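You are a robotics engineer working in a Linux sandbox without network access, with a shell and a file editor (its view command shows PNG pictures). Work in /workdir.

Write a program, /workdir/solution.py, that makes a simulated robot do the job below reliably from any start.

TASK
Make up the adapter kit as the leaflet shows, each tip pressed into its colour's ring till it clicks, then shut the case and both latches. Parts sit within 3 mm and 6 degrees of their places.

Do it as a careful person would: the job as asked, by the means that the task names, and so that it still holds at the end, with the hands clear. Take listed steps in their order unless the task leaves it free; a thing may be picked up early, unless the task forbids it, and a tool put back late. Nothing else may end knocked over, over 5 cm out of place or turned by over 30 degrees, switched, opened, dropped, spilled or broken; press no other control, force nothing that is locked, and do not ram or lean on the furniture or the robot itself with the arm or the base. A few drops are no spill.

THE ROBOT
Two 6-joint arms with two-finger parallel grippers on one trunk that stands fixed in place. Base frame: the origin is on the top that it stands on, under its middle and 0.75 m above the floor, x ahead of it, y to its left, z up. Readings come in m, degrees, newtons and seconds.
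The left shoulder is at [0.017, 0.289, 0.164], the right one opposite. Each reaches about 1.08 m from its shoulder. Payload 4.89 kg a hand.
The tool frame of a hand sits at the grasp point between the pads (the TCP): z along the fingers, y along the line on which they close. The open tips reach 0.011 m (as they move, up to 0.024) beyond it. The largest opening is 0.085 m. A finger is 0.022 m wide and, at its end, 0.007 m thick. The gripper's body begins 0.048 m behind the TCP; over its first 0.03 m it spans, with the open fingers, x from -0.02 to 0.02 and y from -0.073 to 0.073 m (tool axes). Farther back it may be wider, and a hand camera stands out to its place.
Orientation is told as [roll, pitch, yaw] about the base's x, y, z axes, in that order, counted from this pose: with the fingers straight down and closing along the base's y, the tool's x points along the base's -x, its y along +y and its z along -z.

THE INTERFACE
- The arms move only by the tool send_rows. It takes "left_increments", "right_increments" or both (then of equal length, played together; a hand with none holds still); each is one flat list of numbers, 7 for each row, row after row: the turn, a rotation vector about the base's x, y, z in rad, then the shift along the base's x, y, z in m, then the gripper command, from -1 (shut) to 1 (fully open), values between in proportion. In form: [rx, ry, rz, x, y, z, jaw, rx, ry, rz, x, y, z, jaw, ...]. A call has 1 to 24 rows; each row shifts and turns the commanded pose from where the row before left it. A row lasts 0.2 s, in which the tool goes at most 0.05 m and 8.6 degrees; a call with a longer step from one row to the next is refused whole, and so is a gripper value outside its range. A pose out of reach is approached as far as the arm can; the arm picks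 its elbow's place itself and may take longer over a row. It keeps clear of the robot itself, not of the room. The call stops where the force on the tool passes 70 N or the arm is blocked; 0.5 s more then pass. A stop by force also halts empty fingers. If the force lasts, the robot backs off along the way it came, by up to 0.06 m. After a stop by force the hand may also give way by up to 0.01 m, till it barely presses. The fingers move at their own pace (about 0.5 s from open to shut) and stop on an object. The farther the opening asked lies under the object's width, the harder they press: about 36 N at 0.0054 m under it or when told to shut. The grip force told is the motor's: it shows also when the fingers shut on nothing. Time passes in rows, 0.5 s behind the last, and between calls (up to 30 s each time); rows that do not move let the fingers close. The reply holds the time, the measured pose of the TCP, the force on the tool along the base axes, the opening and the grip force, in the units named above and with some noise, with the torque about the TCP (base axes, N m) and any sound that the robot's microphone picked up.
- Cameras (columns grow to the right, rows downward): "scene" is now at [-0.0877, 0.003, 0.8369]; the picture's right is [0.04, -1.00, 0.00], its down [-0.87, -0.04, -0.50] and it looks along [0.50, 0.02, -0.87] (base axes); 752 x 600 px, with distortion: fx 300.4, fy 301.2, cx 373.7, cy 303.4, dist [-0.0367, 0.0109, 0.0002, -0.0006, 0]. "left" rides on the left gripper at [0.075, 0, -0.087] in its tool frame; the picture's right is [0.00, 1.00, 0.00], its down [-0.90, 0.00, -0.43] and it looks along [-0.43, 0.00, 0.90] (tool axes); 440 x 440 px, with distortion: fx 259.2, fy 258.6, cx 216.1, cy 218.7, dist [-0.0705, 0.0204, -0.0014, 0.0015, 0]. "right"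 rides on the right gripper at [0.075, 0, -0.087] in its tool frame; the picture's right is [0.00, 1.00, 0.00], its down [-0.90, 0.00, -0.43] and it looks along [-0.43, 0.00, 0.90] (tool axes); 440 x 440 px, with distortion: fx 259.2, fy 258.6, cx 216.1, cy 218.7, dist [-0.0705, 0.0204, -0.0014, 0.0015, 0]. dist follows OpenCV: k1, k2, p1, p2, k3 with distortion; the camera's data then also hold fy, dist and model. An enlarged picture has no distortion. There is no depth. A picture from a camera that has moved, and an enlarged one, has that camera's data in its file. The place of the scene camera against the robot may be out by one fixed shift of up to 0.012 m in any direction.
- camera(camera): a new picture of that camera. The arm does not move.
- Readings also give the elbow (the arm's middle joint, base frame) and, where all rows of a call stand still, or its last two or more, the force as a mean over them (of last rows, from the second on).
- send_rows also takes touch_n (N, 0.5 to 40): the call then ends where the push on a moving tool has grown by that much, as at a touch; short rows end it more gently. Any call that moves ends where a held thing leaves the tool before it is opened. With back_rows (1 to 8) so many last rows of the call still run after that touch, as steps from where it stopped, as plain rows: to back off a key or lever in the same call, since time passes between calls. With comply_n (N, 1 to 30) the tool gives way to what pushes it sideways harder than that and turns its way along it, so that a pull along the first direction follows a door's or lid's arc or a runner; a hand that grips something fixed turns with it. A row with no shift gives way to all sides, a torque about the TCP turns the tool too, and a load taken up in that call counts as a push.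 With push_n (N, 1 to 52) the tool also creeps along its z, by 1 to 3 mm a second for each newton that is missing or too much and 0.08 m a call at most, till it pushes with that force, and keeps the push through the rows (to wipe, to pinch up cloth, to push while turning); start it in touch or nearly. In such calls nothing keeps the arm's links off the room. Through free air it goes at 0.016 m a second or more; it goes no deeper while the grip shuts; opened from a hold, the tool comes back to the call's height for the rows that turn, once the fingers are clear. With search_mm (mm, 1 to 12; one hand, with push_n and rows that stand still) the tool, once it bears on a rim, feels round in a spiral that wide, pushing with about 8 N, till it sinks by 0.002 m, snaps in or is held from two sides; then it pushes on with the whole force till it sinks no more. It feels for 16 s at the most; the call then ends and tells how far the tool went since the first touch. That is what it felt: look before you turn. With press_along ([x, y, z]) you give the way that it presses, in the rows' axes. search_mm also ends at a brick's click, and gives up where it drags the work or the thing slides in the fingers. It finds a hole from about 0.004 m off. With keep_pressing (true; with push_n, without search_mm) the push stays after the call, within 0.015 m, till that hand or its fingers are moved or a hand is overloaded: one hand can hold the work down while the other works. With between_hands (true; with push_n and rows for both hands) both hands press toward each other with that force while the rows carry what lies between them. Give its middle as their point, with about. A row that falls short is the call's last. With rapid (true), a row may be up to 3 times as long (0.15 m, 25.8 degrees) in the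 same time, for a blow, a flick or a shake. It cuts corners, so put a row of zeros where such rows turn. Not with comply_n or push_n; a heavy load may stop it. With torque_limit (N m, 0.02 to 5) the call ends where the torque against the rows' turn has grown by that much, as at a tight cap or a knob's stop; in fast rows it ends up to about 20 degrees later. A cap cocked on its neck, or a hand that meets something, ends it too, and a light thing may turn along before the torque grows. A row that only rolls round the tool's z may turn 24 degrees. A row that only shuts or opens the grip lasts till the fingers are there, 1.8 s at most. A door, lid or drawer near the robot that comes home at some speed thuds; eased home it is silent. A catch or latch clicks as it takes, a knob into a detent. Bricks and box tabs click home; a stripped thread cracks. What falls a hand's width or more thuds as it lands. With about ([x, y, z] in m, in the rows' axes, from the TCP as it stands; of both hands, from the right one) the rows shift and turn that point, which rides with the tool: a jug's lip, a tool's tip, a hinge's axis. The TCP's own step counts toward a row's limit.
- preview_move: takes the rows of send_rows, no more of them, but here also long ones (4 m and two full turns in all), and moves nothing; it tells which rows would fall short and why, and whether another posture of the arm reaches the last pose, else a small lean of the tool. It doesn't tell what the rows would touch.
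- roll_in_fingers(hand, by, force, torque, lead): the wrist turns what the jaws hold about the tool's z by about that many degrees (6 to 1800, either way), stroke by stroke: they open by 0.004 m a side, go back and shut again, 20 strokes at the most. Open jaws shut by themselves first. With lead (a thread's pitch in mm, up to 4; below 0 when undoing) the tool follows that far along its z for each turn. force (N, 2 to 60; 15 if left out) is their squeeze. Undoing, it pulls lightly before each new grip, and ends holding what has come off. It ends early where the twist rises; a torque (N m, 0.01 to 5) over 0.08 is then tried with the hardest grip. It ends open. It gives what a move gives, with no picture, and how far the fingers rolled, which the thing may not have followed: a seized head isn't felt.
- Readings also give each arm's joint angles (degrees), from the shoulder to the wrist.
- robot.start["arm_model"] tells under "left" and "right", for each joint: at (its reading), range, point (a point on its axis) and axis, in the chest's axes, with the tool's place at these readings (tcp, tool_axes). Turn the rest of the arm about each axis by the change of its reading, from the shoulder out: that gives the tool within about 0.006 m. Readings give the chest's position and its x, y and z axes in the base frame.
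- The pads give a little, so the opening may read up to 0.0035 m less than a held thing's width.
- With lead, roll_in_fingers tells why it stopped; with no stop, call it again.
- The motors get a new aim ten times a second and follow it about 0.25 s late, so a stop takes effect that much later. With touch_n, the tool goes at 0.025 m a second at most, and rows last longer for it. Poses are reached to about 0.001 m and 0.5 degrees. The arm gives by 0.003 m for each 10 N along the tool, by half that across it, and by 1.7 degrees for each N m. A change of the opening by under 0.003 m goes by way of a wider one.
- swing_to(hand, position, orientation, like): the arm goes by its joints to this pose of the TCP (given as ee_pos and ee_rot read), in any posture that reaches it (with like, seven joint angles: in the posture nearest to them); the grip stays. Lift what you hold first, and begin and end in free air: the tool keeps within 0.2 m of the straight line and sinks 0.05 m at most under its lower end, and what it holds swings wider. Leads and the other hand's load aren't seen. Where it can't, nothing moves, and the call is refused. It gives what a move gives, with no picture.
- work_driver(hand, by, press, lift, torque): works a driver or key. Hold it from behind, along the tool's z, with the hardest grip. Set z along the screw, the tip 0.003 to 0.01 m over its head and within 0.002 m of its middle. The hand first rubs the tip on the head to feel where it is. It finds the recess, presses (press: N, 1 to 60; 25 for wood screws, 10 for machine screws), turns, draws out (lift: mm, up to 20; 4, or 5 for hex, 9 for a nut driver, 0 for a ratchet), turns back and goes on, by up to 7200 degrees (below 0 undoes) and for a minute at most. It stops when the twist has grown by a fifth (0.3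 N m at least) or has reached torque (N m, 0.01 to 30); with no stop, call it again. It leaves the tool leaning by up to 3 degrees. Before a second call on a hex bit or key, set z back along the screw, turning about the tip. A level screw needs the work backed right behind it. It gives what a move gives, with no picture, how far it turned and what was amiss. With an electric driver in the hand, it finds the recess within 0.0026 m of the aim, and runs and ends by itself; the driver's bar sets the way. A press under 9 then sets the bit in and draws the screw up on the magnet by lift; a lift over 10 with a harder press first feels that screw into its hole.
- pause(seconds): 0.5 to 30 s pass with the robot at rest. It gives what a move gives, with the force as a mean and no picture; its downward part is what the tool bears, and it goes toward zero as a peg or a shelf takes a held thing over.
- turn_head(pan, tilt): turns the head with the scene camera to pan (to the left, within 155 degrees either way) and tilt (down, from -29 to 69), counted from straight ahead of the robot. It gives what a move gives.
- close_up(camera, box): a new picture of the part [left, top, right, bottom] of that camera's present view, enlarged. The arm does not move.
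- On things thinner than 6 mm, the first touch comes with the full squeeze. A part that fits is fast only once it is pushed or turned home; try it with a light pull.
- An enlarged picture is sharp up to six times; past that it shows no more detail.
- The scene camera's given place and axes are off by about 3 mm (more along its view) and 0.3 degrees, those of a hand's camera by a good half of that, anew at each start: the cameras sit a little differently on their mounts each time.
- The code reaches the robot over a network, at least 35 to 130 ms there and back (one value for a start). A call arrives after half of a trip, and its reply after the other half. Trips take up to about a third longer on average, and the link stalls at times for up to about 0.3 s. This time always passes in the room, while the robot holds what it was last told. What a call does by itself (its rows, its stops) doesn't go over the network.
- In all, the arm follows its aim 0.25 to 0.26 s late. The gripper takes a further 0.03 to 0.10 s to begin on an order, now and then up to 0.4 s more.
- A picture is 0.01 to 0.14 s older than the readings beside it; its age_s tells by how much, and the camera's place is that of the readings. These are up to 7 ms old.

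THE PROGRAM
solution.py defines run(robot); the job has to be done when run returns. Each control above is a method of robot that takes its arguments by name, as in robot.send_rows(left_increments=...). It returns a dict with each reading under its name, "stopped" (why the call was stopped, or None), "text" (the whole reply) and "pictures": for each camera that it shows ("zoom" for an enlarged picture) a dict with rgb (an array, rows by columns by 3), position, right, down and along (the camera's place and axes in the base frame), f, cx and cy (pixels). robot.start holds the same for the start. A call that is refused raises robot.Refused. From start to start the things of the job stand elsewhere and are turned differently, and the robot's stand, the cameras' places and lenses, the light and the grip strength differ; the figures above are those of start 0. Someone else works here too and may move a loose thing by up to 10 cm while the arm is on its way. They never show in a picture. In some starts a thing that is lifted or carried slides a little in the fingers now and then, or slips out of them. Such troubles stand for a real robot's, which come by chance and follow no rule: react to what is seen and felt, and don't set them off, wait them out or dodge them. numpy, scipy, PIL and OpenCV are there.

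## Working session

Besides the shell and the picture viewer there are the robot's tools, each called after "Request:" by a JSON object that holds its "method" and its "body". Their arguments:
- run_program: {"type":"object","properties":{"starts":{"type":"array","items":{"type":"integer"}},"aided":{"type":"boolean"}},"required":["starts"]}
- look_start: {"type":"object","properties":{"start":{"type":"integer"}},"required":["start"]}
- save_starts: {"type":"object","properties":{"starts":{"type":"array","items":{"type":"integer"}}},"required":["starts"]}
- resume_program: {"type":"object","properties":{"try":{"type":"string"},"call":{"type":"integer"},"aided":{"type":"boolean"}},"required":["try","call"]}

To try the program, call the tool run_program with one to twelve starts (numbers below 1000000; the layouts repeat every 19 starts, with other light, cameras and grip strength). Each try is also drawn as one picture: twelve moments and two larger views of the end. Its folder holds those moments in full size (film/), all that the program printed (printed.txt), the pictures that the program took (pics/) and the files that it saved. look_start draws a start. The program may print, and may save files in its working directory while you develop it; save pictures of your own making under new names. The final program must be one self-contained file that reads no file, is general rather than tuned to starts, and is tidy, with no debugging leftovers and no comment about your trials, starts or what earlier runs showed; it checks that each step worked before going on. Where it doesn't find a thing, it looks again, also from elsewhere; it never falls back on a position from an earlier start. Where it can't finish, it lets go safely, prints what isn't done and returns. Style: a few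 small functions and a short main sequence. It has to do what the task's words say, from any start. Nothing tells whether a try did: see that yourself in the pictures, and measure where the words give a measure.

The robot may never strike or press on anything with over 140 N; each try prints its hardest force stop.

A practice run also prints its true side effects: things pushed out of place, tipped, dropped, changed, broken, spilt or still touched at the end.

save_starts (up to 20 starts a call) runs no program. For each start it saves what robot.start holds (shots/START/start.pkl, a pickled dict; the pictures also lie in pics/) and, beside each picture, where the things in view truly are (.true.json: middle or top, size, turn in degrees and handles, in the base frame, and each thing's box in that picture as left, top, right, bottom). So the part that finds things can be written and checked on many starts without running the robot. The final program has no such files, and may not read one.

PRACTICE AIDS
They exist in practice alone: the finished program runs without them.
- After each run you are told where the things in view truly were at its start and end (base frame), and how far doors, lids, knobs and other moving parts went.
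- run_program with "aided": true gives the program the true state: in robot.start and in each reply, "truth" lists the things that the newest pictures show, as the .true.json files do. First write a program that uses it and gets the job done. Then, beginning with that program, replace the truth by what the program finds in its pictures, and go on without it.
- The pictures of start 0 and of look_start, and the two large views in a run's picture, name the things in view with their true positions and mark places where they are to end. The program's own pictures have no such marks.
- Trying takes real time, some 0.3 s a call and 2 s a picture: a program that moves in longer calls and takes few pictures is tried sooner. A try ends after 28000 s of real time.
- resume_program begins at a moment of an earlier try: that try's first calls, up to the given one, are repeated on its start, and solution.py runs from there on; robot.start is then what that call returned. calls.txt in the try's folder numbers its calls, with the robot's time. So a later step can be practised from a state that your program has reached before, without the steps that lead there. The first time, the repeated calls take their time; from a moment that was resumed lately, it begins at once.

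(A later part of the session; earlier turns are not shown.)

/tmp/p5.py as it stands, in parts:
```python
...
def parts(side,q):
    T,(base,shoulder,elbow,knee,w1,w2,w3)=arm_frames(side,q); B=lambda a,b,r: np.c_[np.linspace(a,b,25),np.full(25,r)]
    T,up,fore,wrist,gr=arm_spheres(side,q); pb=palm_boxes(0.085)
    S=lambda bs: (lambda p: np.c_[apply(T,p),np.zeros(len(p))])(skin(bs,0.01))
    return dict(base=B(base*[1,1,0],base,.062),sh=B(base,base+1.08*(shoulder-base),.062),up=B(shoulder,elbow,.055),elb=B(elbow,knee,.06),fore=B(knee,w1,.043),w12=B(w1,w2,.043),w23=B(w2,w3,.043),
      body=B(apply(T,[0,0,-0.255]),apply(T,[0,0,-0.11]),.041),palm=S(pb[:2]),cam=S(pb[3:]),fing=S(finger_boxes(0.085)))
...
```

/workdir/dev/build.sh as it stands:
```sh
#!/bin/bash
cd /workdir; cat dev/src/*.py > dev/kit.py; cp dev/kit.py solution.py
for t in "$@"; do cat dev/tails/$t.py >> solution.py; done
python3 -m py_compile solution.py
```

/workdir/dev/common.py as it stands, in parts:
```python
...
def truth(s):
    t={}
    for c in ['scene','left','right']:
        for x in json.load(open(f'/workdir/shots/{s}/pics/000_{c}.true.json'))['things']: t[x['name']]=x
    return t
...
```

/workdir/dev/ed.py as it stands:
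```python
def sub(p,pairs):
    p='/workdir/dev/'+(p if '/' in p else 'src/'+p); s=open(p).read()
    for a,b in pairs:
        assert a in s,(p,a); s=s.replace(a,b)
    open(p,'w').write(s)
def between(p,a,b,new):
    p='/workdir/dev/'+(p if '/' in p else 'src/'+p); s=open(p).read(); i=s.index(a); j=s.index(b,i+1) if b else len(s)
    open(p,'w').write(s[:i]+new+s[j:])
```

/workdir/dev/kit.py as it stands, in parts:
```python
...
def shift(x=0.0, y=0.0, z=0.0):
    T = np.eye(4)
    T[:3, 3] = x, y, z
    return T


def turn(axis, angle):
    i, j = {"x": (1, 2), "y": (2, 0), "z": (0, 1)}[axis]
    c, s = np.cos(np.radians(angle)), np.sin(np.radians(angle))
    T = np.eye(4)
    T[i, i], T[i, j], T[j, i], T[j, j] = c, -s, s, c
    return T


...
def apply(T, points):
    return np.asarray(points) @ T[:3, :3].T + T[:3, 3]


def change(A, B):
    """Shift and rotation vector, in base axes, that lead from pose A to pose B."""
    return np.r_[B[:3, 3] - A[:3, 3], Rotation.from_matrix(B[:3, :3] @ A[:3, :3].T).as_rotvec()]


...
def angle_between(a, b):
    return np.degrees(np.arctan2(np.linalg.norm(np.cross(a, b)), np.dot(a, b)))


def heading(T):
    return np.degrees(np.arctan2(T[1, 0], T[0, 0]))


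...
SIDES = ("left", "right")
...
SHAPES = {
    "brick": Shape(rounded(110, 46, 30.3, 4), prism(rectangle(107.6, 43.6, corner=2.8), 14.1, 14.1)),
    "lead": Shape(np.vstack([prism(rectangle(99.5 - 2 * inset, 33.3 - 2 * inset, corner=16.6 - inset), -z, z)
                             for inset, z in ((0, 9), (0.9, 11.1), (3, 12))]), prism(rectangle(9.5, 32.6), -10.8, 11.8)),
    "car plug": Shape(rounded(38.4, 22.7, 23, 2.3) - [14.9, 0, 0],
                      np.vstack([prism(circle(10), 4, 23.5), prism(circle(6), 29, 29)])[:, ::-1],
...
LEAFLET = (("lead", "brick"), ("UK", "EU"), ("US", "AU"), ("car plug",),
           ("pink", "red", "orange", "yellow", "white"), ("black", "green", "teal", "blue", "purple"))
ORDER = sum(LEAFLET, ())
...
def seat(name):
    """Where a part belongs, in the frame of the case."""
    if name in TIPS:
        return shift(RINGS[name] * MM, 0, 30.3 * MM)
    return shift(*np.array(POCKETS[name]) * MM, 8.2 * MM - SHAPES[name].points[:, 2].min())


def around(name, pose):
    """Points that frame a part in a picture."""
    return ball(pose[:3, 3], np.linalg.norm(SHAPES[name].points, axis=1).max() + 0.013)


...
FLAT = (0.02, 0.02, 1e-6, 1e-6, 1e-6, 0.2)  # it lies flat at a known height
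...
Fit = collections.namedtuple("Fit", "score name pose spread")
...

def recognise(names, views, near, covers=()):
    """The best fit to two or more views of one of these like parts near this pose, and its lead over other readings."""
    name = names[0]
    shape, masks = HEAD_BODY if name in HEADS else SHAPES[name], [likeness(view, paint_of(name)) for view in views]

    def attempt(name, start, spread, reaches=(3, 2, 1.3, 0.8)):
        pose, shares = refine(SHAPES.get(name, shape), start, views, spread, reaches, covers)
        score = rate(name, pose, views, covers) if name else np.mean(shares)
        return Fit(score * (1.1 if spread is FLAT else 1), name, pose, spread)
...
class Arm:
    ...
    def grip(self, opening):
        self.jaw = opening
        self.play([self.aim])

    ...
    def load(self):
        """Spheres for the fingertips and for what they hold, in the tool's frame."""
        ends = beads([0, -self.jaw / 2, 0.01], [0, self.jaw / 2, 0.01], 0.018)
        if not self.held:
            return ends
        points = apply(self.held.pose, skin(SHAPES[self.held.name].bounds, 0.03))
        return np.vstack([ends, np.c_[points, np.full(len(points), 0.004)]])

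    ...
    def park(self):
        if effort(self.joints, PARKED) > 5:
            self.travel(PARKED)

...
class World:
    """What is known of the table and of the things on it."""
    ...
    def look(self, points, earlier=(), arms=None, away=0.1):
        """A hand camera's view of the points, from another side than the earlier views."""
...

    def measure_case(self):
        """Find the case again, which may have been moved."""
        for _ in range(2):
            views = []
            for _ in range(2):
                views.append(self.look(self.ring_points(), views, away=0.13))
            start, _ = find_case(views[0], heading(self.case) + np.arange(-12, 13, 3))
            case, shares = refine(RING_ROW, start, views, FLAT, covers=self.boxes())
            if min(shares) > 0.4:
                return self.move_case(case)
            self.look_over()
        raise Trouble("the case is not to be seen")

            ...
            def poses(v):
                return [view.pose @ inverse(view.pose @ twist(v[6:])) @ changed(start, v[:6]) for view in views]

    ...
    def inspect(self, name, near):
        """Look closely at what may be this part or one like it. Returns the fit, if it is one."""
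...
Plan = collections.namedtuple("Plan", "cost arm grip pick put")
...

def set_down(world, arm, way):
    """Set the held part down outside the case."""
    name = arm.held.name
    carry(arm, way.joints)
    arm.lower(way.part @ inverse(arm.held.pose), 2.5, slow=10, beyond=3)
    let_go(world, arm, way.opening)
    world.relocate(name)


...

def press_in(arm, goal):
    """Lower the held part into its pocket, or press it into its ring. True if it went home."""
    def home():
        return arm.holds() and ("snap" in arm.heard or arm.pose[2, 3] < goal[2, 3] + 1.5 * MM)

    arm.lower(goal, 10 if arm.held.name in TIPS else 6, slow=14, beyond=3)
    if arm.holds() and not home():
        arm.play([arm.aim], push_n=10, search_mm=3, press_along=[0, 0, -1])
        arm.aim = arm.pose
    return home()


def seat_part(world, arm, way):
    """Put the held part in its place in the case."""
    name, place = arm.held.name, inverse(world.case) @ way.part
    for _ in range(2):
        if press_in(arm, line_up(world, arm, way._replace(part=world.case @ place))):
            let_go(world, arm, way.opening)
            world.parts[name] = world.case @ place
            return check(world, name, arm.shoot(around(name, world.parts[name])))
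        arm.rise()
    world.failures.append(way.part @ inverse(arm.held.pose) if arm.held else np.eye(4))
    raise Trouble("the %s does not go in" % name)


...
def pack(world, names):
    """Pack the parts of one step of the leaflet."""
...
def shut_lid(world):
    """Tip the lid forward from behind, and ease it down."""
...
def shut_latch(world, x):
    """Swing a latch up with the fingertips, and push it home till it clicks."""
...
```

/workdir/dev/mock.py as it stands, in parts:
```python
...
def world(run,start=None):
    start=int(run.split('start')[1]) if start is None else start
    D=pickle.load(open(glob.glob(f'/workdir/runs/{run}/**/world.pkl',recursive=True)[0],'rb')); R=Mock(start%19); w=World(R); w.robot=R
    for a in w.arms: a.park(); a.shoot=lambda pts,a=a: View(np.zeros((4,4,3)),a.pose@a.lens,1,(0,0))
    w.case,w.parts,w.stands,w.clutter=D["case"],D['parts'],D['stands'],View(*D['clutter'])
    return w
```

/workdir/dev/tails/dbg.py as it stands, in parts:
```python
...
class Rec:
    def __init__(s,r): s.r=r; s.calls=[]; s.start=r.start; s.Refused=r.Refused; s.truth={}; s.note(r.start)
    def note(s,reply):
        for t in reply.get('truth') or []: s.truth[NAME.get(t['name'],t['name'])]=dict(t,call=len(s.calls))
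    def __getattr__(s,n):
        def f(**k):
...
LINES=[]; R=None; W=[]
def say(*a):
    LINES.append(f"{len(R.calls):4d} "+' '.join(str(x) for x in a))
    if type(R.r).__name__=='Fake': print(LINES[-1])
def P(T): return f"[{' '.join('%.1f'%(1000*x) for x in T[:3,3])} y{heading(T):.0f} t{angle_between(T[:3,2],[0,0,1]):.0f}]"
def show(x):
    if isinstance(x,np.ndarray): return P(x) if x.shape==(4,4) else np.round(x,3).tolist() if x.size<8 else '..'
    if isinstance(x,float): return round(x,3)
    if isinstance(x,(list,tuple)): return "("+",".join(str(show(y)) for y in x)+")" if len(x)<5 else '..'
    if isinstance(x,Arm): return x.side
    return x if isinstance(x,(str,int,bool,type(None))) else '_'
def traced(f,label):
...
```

```bash
cd /workdir/dev; export OMP_NUM_THREADS=1; cat > evalflow.py <<'E'
"offline run of the whole sequence with perfect sight"
import sys,time,traceback
from mock import *
from multiprocessing import Pool
cv2.setNumThreads(1)
def one(s):
    w=world(f'off/{s}',s); R=w.robot; out=[]; R.floor=0; calls=[0]; t0=time.process_time()
    if s==9: w.parts['green']=shift(0.395,-0.11,0.006)@turn('z',176+90)@turn('y',90)@shift(z=0.005)
    send=R.send_rows
    def sr(**k):
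        r=send(**k); r['text']='heard: click'; calls[0]+=1
        for a in SIDES: r[a+'_opening']=max(r[a+'_opening'],R.floor)
        return r
    R.send_rows=sr
    def tk(world,name,plan):
        R.floor=plan.grip.width
        if world.daring: out.append('daring '+name)
        return TAKE(world,name,plan)
    def ins(self,name,near):
        views=[]
        for _ in range(2): views.append(self.look(around(name,near),views))
        return Fit(1,name,near,FLAT)
    kit.take=tk; World.shows=lambda *a:True; World.inspect=ins; kit.refine=lambda sh,p,*a,**k:(p,[1]); kit.print=lambda *a:out.append(' '.join(map(str,a)))
    Arm.lower=lambda self,goal,force,slow=8,beyond=0: LOWER(self,goal,force,slow,0)
    try:
        for n in ORDER:
            try: w.inspect(n,w.parts[n])
            except Trouble as e: out.append(f'inspect {n}: {e}')
        rows0=R.rows
        for names in LEAFLET:
            try: pack(w,names)
            except Trouble as e:
                out.append(str(e))
                for n in names:
                    if n not in w.packed: w.parts[n]=w.case@seat(n); w.packed.append(n)
        R.floor=0; shut_lid(w)
        for x in (-80,80): shut_latch(w,x)
        for a in w.arms: a.park()
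    except Exception as e: out.append(traceback.format_exc()[-600:])
    print(s,f'cpu {time.process_time()-t0:.0f}s rows {rows0}+{R.rows-rows0} calls {calls[0]}',dict(collections.Counter(out)),flush=True)
TAKE,LOWER=kit.take,Arm.lower
if __name__=='__main__': Pool(2,maxtasksperchild=1).map(one,[int(a) for a in sys.argv[1:]] or range(19),1)
E
time python3 evalflow.py 0 1 3 5
```

```text
1 cpu 32s rows 465+1807 calls 280 {}
0 cpu 34s rows 501+1793 calls 287 {}
3 cpu 25s rows 442+1742 calls 257 {}
5 cpu 40s rows 425+1762 calls 281 {'daring lead': 1}
real	1m15.114s
user	2m5.704s
sys	0m6.190s
```

```bash
cd /workdir/dev; export OMP_NUM_THREADS=1; cat > tails/full.py <<'E'

TRACE=['recognise','World.inspect','World.look_over','World.measure_case','World.shows','World.survey','Arm.lower','choose','take','set_down','press_in','seat_part','carry','shut_lid','shut_latch','pack']
import sys as _sys
def _truth(name,pose):
    t=R.truth.get(name)
    if not t or len(R.calls)-t['call']>1: return ''
    pts=SHAPES[name].points; c=apply(pose,(pts.min(0)+pts.max(0))/2)
    return f"truth-belief {np.round((np.array(t['centre'])-c)*1000,1).tolist()} tilt {t.get('tilt')}/{angle_between(pose[:3,2],[0,0,1]):.0f} yaw {t.get('yaw')}/{heading(pose):.0f}"
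_refine,_rate=refine,rate
def refine(shape,pose,*a,**k):
    r=_refine(shape,pose,*a,**k); who=_sys._getframe(1).f_code.co_name
    if who in ('shows','line_up','measure_case','in_hand','track'):
        v=change(pose,r[0]); name=next((n for n in SHAPES if SHAPES[n] is shape),'rings')
        say('    fit',who,name,np.round(v[:3]*1000,1).tolist(),np.round(np.degrees(v[3:]),1).tolist(),np.round(r[1],2).tolist(),_truth(name,pose) if name!='rings' else '')
    return r
def rate(name,pose,*a):
    r=_rate(name,pose,*a)
    if _sys._getframe(1).f_code.co_name in ('shows','line_up','in_hand'): say('    rate',name,round(r,2))
    return r
_play=Arm.play
def play(s,poses,**k):
    r=_play(s,poses,**k)
    if k or not r or len(poses)==1: say('    play',s.side[0],len(poses),k,r,'miss',np.round(change(poses[-1],s.pose)[:3]*1000,1).tolist(),'F',s.force.tolist(),'open',s.opening)
    return r
Arm.play=play
E
python3 - <<'E'
from ed import *
sub('tails/dbg.py',[("    if isinstance(x,Arm): return x.side\n","    if isinstance(x,Arm): return x.side\n"),
("    if isinstance(x,(list,tuple)): return","    if isinstance(x,Plan): return x.arm and f'Plan({x.arm.side} {x.grip.cost:.1f}+{x.pick.cost:.1f}+{x.put.cost:.1f} p{angle_between(x.grip.tool[:3,2],[0,0,-1]):.0f} w{x.grip.width*1000:.0f} o{x.pick.opening*1000:.0f})'\n    if isinstance(x,Way): return '_'\n    if isinstance(x,(list,tuple)): return"),
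("LINES.append(f\"{len(R.calls):4d} \"","LINES.append(f\"{len(R.calls):4d} {R.t:4.0f} \""),
("s.truth={};","s.truth={}; s.t=0;"),
("    def note(s,reply):\n","    def note(s,reply):\n        s.t=reply.get('time',s.t)\n"),
("    if type(R.r).__name__=='Fake': print(LINES[-1])\n","    if type(R.r).__name__=='Fake': print(LINES[-1])\n    else: open('log.txt','a').write(LINES[-1]+'\\n')\n")])
E
./build.sh full dbg; python3 - <<'E'
import pickle,glob
import json
print(json.load(open('/workdir/shots/0/pics/000_scene.true.json'))['things'][1])
E
```

```text
{'name': 'white power brick', 'centre': [0.346, 0.375, 0.019], 'size': [0.11, 0.046, 0.03], 'yaw': -89.0, 'tilt': 0, 'foot_top_z': [0.004, 0.034], 'box': [251, 301, 281, 318]}
```

Request:
{"method": "run_program", "body": {"starts": [0,2], "aided": true}}

```text
start 0: the program crashed; ended at 493 s after 250 calls; force stops 0; side effects: kit head eu is still touched; picture: runs/026_start0/film.png
truly, at the start (base frame, m): kit case middle [0.31, 0.126, 0.011], turned -92.0 degrees; white power brick middle [0.346, 0.375, 0.019], turned -89.0 degrees; tied white lead middle [0.277, 0.371, 0.016], turned -92.0 degrees; slant pin mains head middle [0.161, 0.124, 0.019], turned 11.0 degrees; flat pin mains head middle [0.198, -0.065, 0.025], turned -91.0 degrees; three pin mains head middle [0.351, -0.313, 0.037], turned 65.0 degrees; white barrel tip middle [0.381, -0.402, 0.006], turned 62.0 degrees; yellow barrel tip middle [0.154, 0.025, 0.017], turned -30.0 degrees; red barrel tip middle [0.398, -0.195, 0.017], turned -25.0 degrees; pink barrel tip middle [0.158, -0.177, 0.017], turned -16.0 degrees; purple barrel tip middle [0.26, -0.2, 0.023], turned -90.0 degrees; blue barrel tip middle [0.398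, -0.074, 0.017], turned -140.0 degrees; teal barrel tip middle [0.306, -0.325, 0.017], turned 171.0 degrees; green barrel tip middle [0.409, -0.333, 0.017], turned -110.0 degrees; black barrel tip middle [0.149, 0.056, 0.006], turned 99.0 degrees; kit case lid middle [0.476, 0.121, 0.109], turned to 108.0 degrees (shut 0.0, open 108.0)
truly, at the end (base frame, m): kit case middle [0.31, 0.126, 0.011], turned -92.0 degrees; white power brick middle [0.367, 0.191, 0.023], turned 89.0 degrees; tied white lead middle [0.363, 0.054, 0.02], turned -91.0 degrees; black car plug middle [0.231, 0.48, 0.012], turned 11.0 degrees; slant pin mains head middle [0.161, 0.124, 0.019], turned 11.0 degrees; round pin mains head middle [0.176, 0.234, 0.582], turned -20.0 degrees; flat pin mains head middle [0.198, -0.065, 0.025], turned -91.0 degrees; three pin mains head middle [0.301, 0.186, 0.029], turned -92.0 degrees; yellow barrel tip middle [0.154, 0.025, 0.017], turned -30.0 degrees; blue barrel tip middle [0.398, -0.074, 0.017], turned -140.0 degrees; black barrel tip middle [0.149, 0.056, 0.006], turned 99.0 degrees; kit tray middle [0.285, 0.375, 0.006], turned -90.0 degrees; small flat box lid middle [0.513, 0.53, 0.034], turned to -0.0 degrees (shut 0.0, open 170.0); long box lid middle [0.596, 0.404, 0.079], turned to -0.0 degrees (shut 0.0, open 170.0); small flat box middle [0.517, 0.53, 0.017], turned -90.0 degrees; packing tape roll middle [0.302, 0.59, 0.024], turned -84.0 degrees
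truly, parts that move: kit case lid turns from 0 (shut) to 108 (open) degrees: 108 at the start, 108 to 108 on the way, 108 at the end; right orange latch turns from 0 (shut) to 80 (open) degrees: 80 at the start, 80 to 80 on the way, 80 at the end; left orange latch turns from 0 (shut) to 80 (open) degrees: 80 at the start, 80 to 80 on the way, 80 at the end; small flat box lid turns from 0 (shut) to 170 (open) degrees: -0 at the start, -0 to -0 on the way, -0 at the end; long box lid turns from 0 (shut) to 170 (open) degrees: -0 at the start, -0 to -0 on the way, -0 at the end
a part has slipped out of the fingers
real 1247 cpu 91 calls 250 troubles 2
Traceback (most recent call last):
  File "solution.py", line 1666, in run
    try: _run(R)
         ~~~~^^^
  File "solution.py", line 1583, in run
    pack(world, names)
    ~~~~^^^^^^^^^^^^^^
  File "solution.py", line 1651, in g
    try: r=f(*a,**k)
           ~^^^^^^^^
  File "solution.py", line 1510, in pack
    move_part(world, todo)
    ~~~~~~~~~^^^^^^^^^^^^^
  File "solution.py", line 1492, in move_part
    name, plan, seated = next(possible, (None, None, None))
                         ~~~~^^^^^^^^^^^^^^^^^^^^^^^^^^^^^^
  File "solution.py", line 1491, in <genexpr>
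    possible = (move for move in moves(world, [name for name in names if name in world.parts]) if move[1].arm)
                                 ~~~~~^^^^^^^^^^^^^^^^^^^^^^^^^^^^^^^^^^^^^^^^^^^^^^^^^^^^^^^^
  File "solution.py", line 1370, in moves
    gaps = {name: distances(pose[None, :3, 3], boxes)[0] for name, pose in world.parts.items()}
                  ~~~~~~~~~^^^^^^^^^^^^^^^^^^^^^^^^^^
  File "solution.py", line 110, in distances
    return separations(points, boxes).min(0)
           ~~~~~~~~~~~^^^^^^^^^^^^^^^
  File "solution.py", line 103, in separations
    inside, half = local(points, boxes)
                   ~~~~~^^^^^^^^^^^^^^^
  File "solution.py", line 98, in local
    return (points[None] - frames[:, None, :3, 3]) @ frames[:, :3, :3], np.array([b[1] for b in boxes])[:, None]
                           ~~~~~~^^^^^^^^^^^^^^^^
IndexError: too many indices for array: array is 1-dimensional, but 3 were indexed

start 2: the program ran to its end; ended at 1034 s after 522 calls; force stops 0; side effects: none; picture: runs/026_start2/film.png
truly, at the start (base frame, m): kit case middle [0.341, 0.066, 0.011], turned -94.0 degrees; white power brick middle [0.398, 0.32, 0.019], turned -88.0 degrees; tied white lead middle [0.327, 0.347, 0.016], turned -104.0 degrees; black car plug middle [0.258, 0.345, 0.016], turned -124.0 degrees; slant pin mains head middle [0.453, -0.178, 0.027], turned -67.0 degrees; round pin mains head middle [0.306, -0.138, 0.041], turned 25.0 degrees; flat pin mains head middle [0.239, -0.206, 0.034], turned 116.0 degrees; three pin mains head middle [0.205, -0.379, 0.021], turned 87.0 degrees; white barrel tip middle [0.425, -0.442, 0.006], turned 126.0 degrees; yellow barrel tip middle [0.304, -0.413, 0.017], turned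 -174.0 degrees; red barrel tip middle [0.456, -0.308, 0.017], turned 112.0 degrees; pink barrel tip middle [0.21, -0.334, 0.017], turned -137.0 degrees; purple barrel tip middle [0.444, -0.27, 0.017], turned -15.0 degrees; blue barrel tip middle [0.26, -0.453, 0.017], turned -107.0 degrees; teal barrel tip middle [0.45, -0.227, 0.017], turned -2.0 degrees; green barrel tip middle [0.357, -0.118, 0.017], turned -31.0 degrees
truly, at the end (base frame, m): kit case middle [0.338, 0.067, 0.011], turned -94.0 degrees; white power brick middle [0.399, 0.13, 0.023], turned 86.0 degrees; slant pin mains head middle [0.326, 0.029, 0.027], turned -94.0 degrees; flat pin mains head middle [0.33, 0.079, 0.026], turned 86.0 degrees; three pin mains head middle [0.333, 0.129, 0.029], turned -94.0 degrees; red barrel tip middle [0.28, 0.11, 0.026], turned 30.0 degrees; pink barrel tip middle [0.278, 0.084, 0.026], turned 26.0 degrees; purple barrel tip middle [0.276, 0.058, 0.026], turned 70.0 degrees; blue barrel tip middle [0.274, 0.032, 0.026], turned -140.0 degrees; teal barrel tip middle [0.272, 0.006, 0.026], turned 99.0 degrees
a part has slipped out of the fingers
the left arm was stopped on its way
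the fingers did not get hold of the US
the car plug has moved
the right arm was stopped on its way
real 2725 cpu 154 calls 522 troubles 7
```

```bash
cd /workdir/runs; grep -v "recognise" 026_start0/log.txt | cut -c1-210 | sed -n '19,200p'
```

```text
 106  253 survey (_) -> None 50s
 106  253 choose (_,lead) -> (Plan(right 0.6+0.8+1.5 p0 w33 o47),True) 
 109  264     fit shows lead [0.5, 0.2, 0.0] [-0.0, 0.0, 0.0] [0.54] truth-belief [0.5, 0.2, -0.0] tilt 0/0 yaw -92.0/88
 109  264     rate lead 0.53
 109  264 shows (_,_,lead,..) -> _ 
 110  266     play r 1 {} True miss [-0.1, 0.3, 0.6] F [-0.2, 0.6, 0.8] open 0.0472
 111  268     play r 11 {'touch_n': 3} True miss [-0.1, 0.4, 0.1] F [-0.1, -0.1, -0.6] open 0.0472
 111  268 lower (right,[276.5 370.8 40.3 y-92 t180],3) -> 0.0 
 112  270     play r 1 {} True miss [-0.2, 0.3, 0.3] F [-1.0, -0.3, -0.2] open 0.0338
 113  271 take (_,lead,Plan(right 0.6+0.8+1.5 p0 w33 o47)) -> None 
 114  273 carry (right,[43.706, 17.078, 107.721, 124.799, 90.0, -44.884]) -> None 
 115  273     fit line_up rings [-0.4, -0.1, 0.0] [-0.0, 0.0, -0.1] [0.85] 
 115  273     fit line_up lead [-0.7, -0.2, -0.6] [0.7, 0.2, 0.2] [0.65] truth-belief [-0.6, -0.4, 0.2] tilt 1/1 yaw -92.0/88
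 116  274     play r 1 {} True miss [1.0, 0.3, 0.2] F [0.3, 0.2, -1.8] open 0.0338
 117  278     send_rows {'touch_n': 6} stopped: stopped in row 16 (right hand): the force on the tool changed by as much as was asked; the commanded pose now lies on the row's line, as far along as the tool got
 117  278     play r 16 {'touch_n': 6} False miss [0.2, -0.3, 3.1] F [0.8, 0.3, 0.1] open 0.0338
 117  278 lower (right,[362.6 55.0 44.9 y-91 t180],6) -> 0.0 
 117  278 press_in (right,[362.6 55.0 44.9 y-91 t180]) -> _ 
 118  280     play r 1 {} True miss [0.0, 0.0, -0.1] F [0.1, 0.5, 0.0] open 0.0411
 120  281     fit shows lead [-0.0, -0.2, -0.2] [-0.1, 0.1, 0.4] [0.47] truth-belief [0.4, -0.6, -0.2] tilt 0/0 yaw -91.0/89
 120  281     rate lead 0.48
 120  281 shows (_,_,lead,..) -> _ 
 120  281 seat_part (_,right,_) -> None 
 120  281 choose (_,brick) -> (Plan(left 0.4+0.7+2.0 p0 w46 o60),True) 
 123  289     fit shows brick [0.2, 0.1, 0.0] [0.0, -0.0, -0.0] [0.6] truth-belief [0.5, 0.3, -0.1] tilt 0/0 yaw -89.0/91
 123  289     rate brick 0.61
 123  289 shows (_,_,brick,..) -> _ 
 124  290     play l 1 {} True miss [-0.0, -0.4, -0.0] F [-0.8, 0.1, 0.5] open 0.0604
 125  293     play l 11 {'touch_n': 3} True miss [-0.0, -1.0, 0.3] F [0.5, 0.2, -1.0] open 0.0604
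 125  293 lower (left,[345.5 374.7 38.7 y-89 t180],3) -> 0.0 
 126  295     play l 1 {} True miss [-0.0, -0.8, 0.4] F [0.4, -0.1, -0.6] open 0.0461
 127  296 take (_,brick,Plan(left 0.4+0.7+2.0 p0 w46 o60)) -> None 
 129  303 carry (left,[16.151, -7.011, 134.927, 127.916, 90.0, -75.259]) -> None 
 130  303     fit line_up rings [-0.1, -0.2, 0.0] [0.0, 0.0, -0.0] [0.8] 
 130  303     fit line_up brick [-0.4, -0.3, 0.8] [1.0, -0.3, 0.2] [0.66] truth-belief [-0.5, -0.1, 0.1] tilt 0/0 yaw 89.0/-91
 131  304     play l 1 {} True miss [0.7, 0.2, -0.5] F [-0.8, 0.1, -1.6] open 0.0461
 132  308     send_rows {'touch_n': 6} stopped: stopped in row 16 (left hand): the force on the tool changed by as much as was asked; the commanded pose now lies on the row's line, as far along as the tool got 
 132  308     play l 16 {'touch_n': 6} False miss [0.6, -0.5, 2.7] F [0.7, 0.2, -1.5] open 0.0461
 132  308 lower (left,[366.0 192.9 43.4 y89 t180],6) -> -0.0 
 132  308 press_in (left,[366.0 192.9 43.4 y89 t180]) -> _ 
 133  309     play l 1 {} True miss [0.0, 0.0, -0.1] F [0.4, -0.6, -0.8] open 0.0545
 135  311     fit shows brick [0.4, 0.8, 1.0] [-2.2, 0.5, -0.2] [0.54] truth-belief [1.0, -0.9, -0.3] tilt 0/0 yaw 89.0/-91
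 135  311     rate brick 0.57
 135  311 shows (_,_,brick,..) -> _ 
 135  311 seat_part (_,left,_) -> None 
 135  311 pack (_,(lead,brick)) -> None 
 135  311 choose (_,UK) -> (Plan(right 1.1+0.8+1.6 p0 w34 o48),True) 
 138  320     fit shows UK [0.1, -0.1, 0.0] [-0.0, 0.0, -0.1] [0.8] truth-belief [0.5, 0.3, 0.0] tilt 0/0 yaw 65.0/66
 138  320     rate UK 0.77
 138  320 shows (_,_,UK,..) -> _ 
 139  320     play r 1 {} True miss [-1.3, 0.0, -0.3] F [-0.1, 0.3, 0.6] open 0.0481
 140  323     play r 11 {'touch_n': 3} True miss [0.5, 0.1, 0.3] F [-0.5, -0.2, 0.4] open 0.0481
 140  323 lower (right,[350.5 -313.3 52.3 y66 t180],3) -> 0.0 
 141  325     play r 1 {} True miss [0.2, 0.1, 0.3] F [-0.2, 0.2, -0.2] open 0.0339
 142  326 take (_,UK,Plan(right 1.1+0.8+1.6 p0 w34 o48)) -> None 
 144  334 carry (right,[56.459, 27.731, 91.883, 119.614, 90.0, -32.131]) -> None 
 145  334     fit line_up rings [-0.0, -0.1, 0.0] [-0.0, 0.0, -0.0] [0.86] 
 145  334     fit line_up UK [-0.5, -0.7, -0.0] [-0.8, -0.2, -0.2] [0.68] truth-belief [0.2, -0.8, 0.6] tilt 0/0 yaw -91.0/-91
 146  335     play r 1 {} True miss [-0.4, 0.7, 0.0] F [-0.5, 0.3, 0.0] open 0.0339
 147  339     send_rows {'touch_n': 6} stopped: stopped in row 16 (right hand): the force on the tool changed by as much as was asked; the commanded pose now lies on the row's line, as far along as the tool got
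 147  339     play r 16 {'touch_n': 6} False miss [0.2, 0.1, 2.5] F [-0.7, 0.4, -0.1] open 0.0339
 147  339 lower (right,[301.1 186.0 44.9 y-91 t180],6) -> -0.0 
 147  339 press_in (right,[301.1 186.0 44.9 y-91 t180]) -> _ 
 148  340     play r 1 {} True miss [0.0, 0.0, 0.0] F [-0.2, -0.3, 0.5] open 0.0419
 150  341     fit shows UK [-0.2, -0.3, -0.9] [0.3, -0.1, 0.0] [0.75] truth-belief [-0.1, -0.3, -0.2] tilt 0/0 yaw -92.0/-91
 150  341     rate UK 0.73
 150  341 shows (_,_,UK,..) -> _ 
 150  341 seat_part (_,right,_) -> None 
 150  341 choose (_,EU) -> (Plan(left 0.4+2.1+0.9 p10 w38 o52),False) 
 154  354     fit shows EU [-0.2, -0.6, -0.0] [0.0, -0.0, -0.0] [0.71] truth-belief [0.0, 0.2, 0.3] tilt 24/23 yaw -46.0/-46
 154  354     rate EU 0.75
 154  354 shows (_,_,EU,..) -> _ 
 155  355     play l 1 {} True miss [0.9, 0.8, 0.5] F [0.2, -0.4, 0.5] open 0.0516
 156  358     play l 11 {'touch_n': 3} True miss [1.3, 0.2, -0.5] F [-0.4, -1.0, -0.2] open 0.0516
 156  358 lower (left,[180.9 -336.9 36.2 y42 t162],3) -> -0.001 
 157  360     play l 1 {} True miss [0.8, -0.3, -0.2] F [-0.3, -0.8, -0.2] open 0.0386
 158  362 take (_,EU,Plan(left 0.4+2.1+0.9 p10 w38 o52)) -> None 
 159  364 carry (left,[48.361, 21.262, 105.01, 133.778, 83.375, -41.204]) -> None 
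 160  365     play l 1 {} True miss [-0.1, -0.3, 0.6] F [-0.8, -0.1, 0.1] open 0.0386
 161  368     send_rows {'touch_n': 2.5} stopped: stopped in row 13 (left hand): the force on the tool changed by as much as was asked; the commanded pose now lies on the row's line, as far along as the tool go
 161  368     play l 13 {'touch_n': 2.5} False miss [-0.3, 0.3, 3.7] F [0.5, -0.2, 0.3] open 0.0386
 161  368 lower (left,[338.1 -135.8 42.7 y90 t170],2.5) -> 0.001 
 162  369     play l 1 {} True miss [0.0, 0.0, 0.0] F [-0.2, 0.8, 0.6] open 0.052
 167  375 inspect (_,EU,[337.8 -140.1 26.9 y-0 t0]) -> (0.847,EU,[337.6 -141.1 26.2 y-0 t0],..) 4s
 167  375 set_down (_,left,_) -> None 4s
 167  375 choose (_,EU) -> (Plan(left 1.1+0.6+1.6 p0 w34 o48),True) 
 169  380     fit shows EU [0.2, 0.4, 0.0] [-0.0, -0.0, 0.1] [0.75] truth-belief [0.4, 1.1, 0.8] tilt 0/0 yaw 0.0/-0
 169  380     rate EU 0.77
 169  380 shows (_,_,EU,..) -> _ 
 170  381     play l 1 {} True miss [-0.3, -0.6, 0.3] F [0.1, -0.3, -0.2] open 0.048
 171  384     play l 11 {'touch_n': 3} True miss [0.2, -0.0, 0.2] F [-0.1, -1.2, -0.1] open 0.048
 171  384 lower (left,[337.6 -141.1 52.3 y180 t180],3) -> 0.0 
 172  385     play l 1 {} True miss [0.2, -0.1, 0.5] F [0.1, -0.1, 1.3] open 0.0339
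 173  387 take (_,EU,Plan(left 1.1+0.6+1.6 p0 w34 o48)) -> None 
 174  390 carry (left,[11.067, -21.536, 144.423, 122.887, 90.0, -80.343]) -> None 
 175  390     fit line_up rings [0.0, -0.4, 0.0] [0.0, 0.0, -0.3] [0.56] 
 179  395     fit measure_case rings [0.1, -0.1, 0.0] [-0.0, 0.0, 0.1] [0.77, 0.82] 
 179  395 measure_case (_) -> None 
 179  395 carry (left,[11.067, -21.536, 144.423, 122.887, 90.0, -80.343]) TROUBLE a part has slipped out of the fingers
 179  395 seat_part (_,left,_) TROUBLE a part has slipped out of the fingers
 186  398 look_over (_) -> None 5s
 192  411 inspect (_,EU,[221.8 -505.9 19.0 y0 t0]) -> None 
 196  419 inspect (_,EU,[177.8 -505.9 19.0 y0 t0]) -> None 
 202  433 inspect (_,EU,[131.8 -505.9 19.0 y0 t0]) -> None 6s
 208  440 inspect (_,EU,[289.2 -516.4 19.0 y30 t0]) -> None 
 216  452 inspect (_,EU,[399.6 -509.8 19.0 y0 t0]) -> None 6s
 250  492 survey (_) -> None 20s
```

View /workdir/runs/026_start2/film.png

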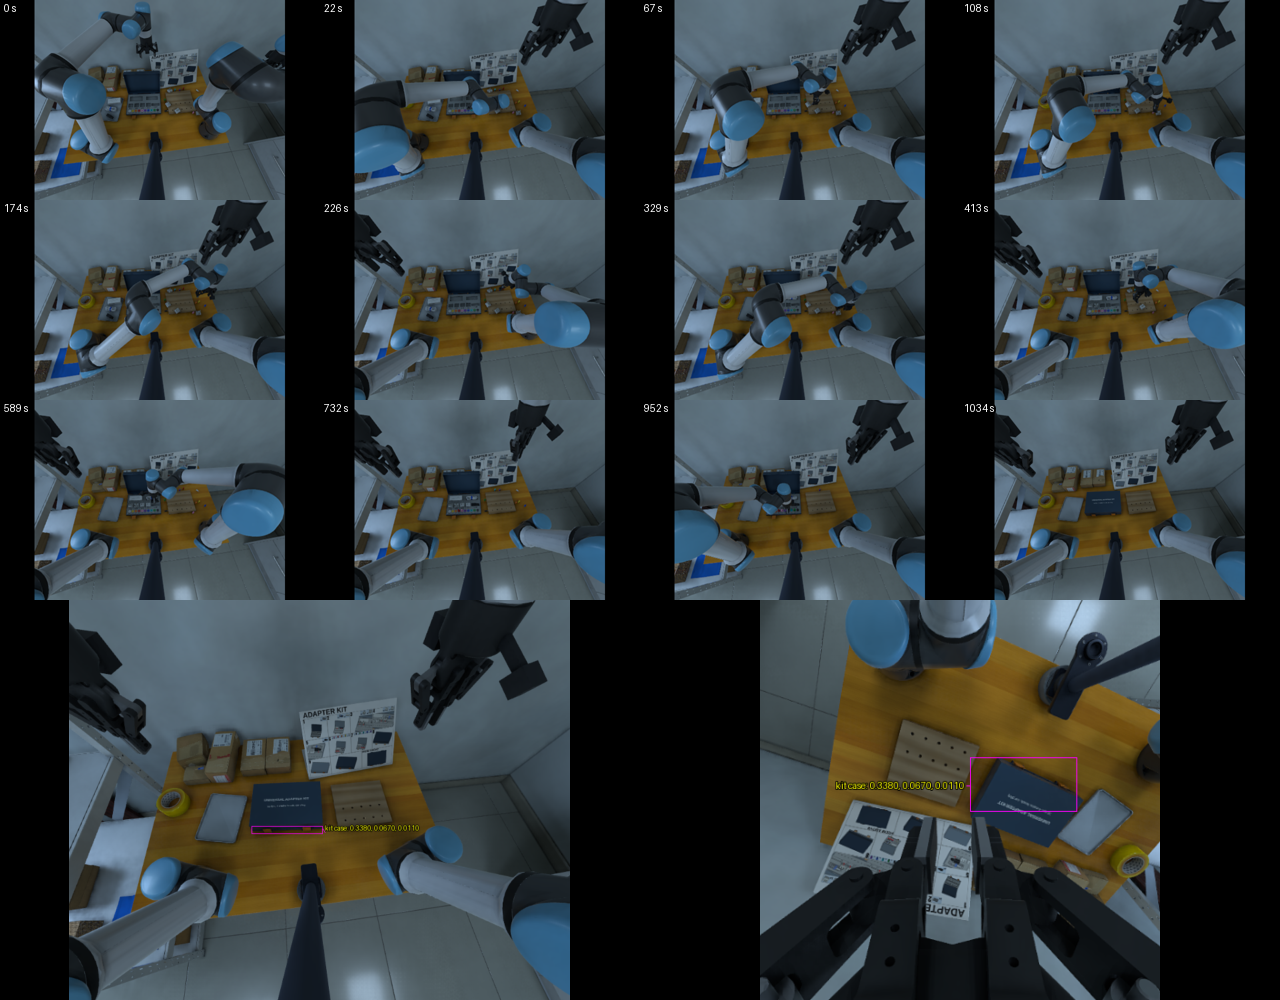

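```bash
cd /workdir/dev; wc -l src/*.py tails/*.py; nproc; free -g
```

```text
  229 src/10_geometry.py
  130 src/20_kit.py
   78 src/30_vision.py
   85 src/32_fit.py
  220 src/34_find.py
  100 src/36_survey.py
  163 src/40_motion.py
  193 src/50_world.py
  178 src/60_plan.py
  214 src/70_steps.py
   43 tails/collect.py
   55 tails/dbg.py
   25 tails/full.py
   26 tails/selfcol.py
   32 tails/selfcol2.py
    8 tails/survey.py
   36 tails/t.py
   37 tails/touch.py
 1852 total
2
               total        used        free      shared  buff/cache   available
Mem:               3           0           3           0           0           3
Swap:              0           0           0
```

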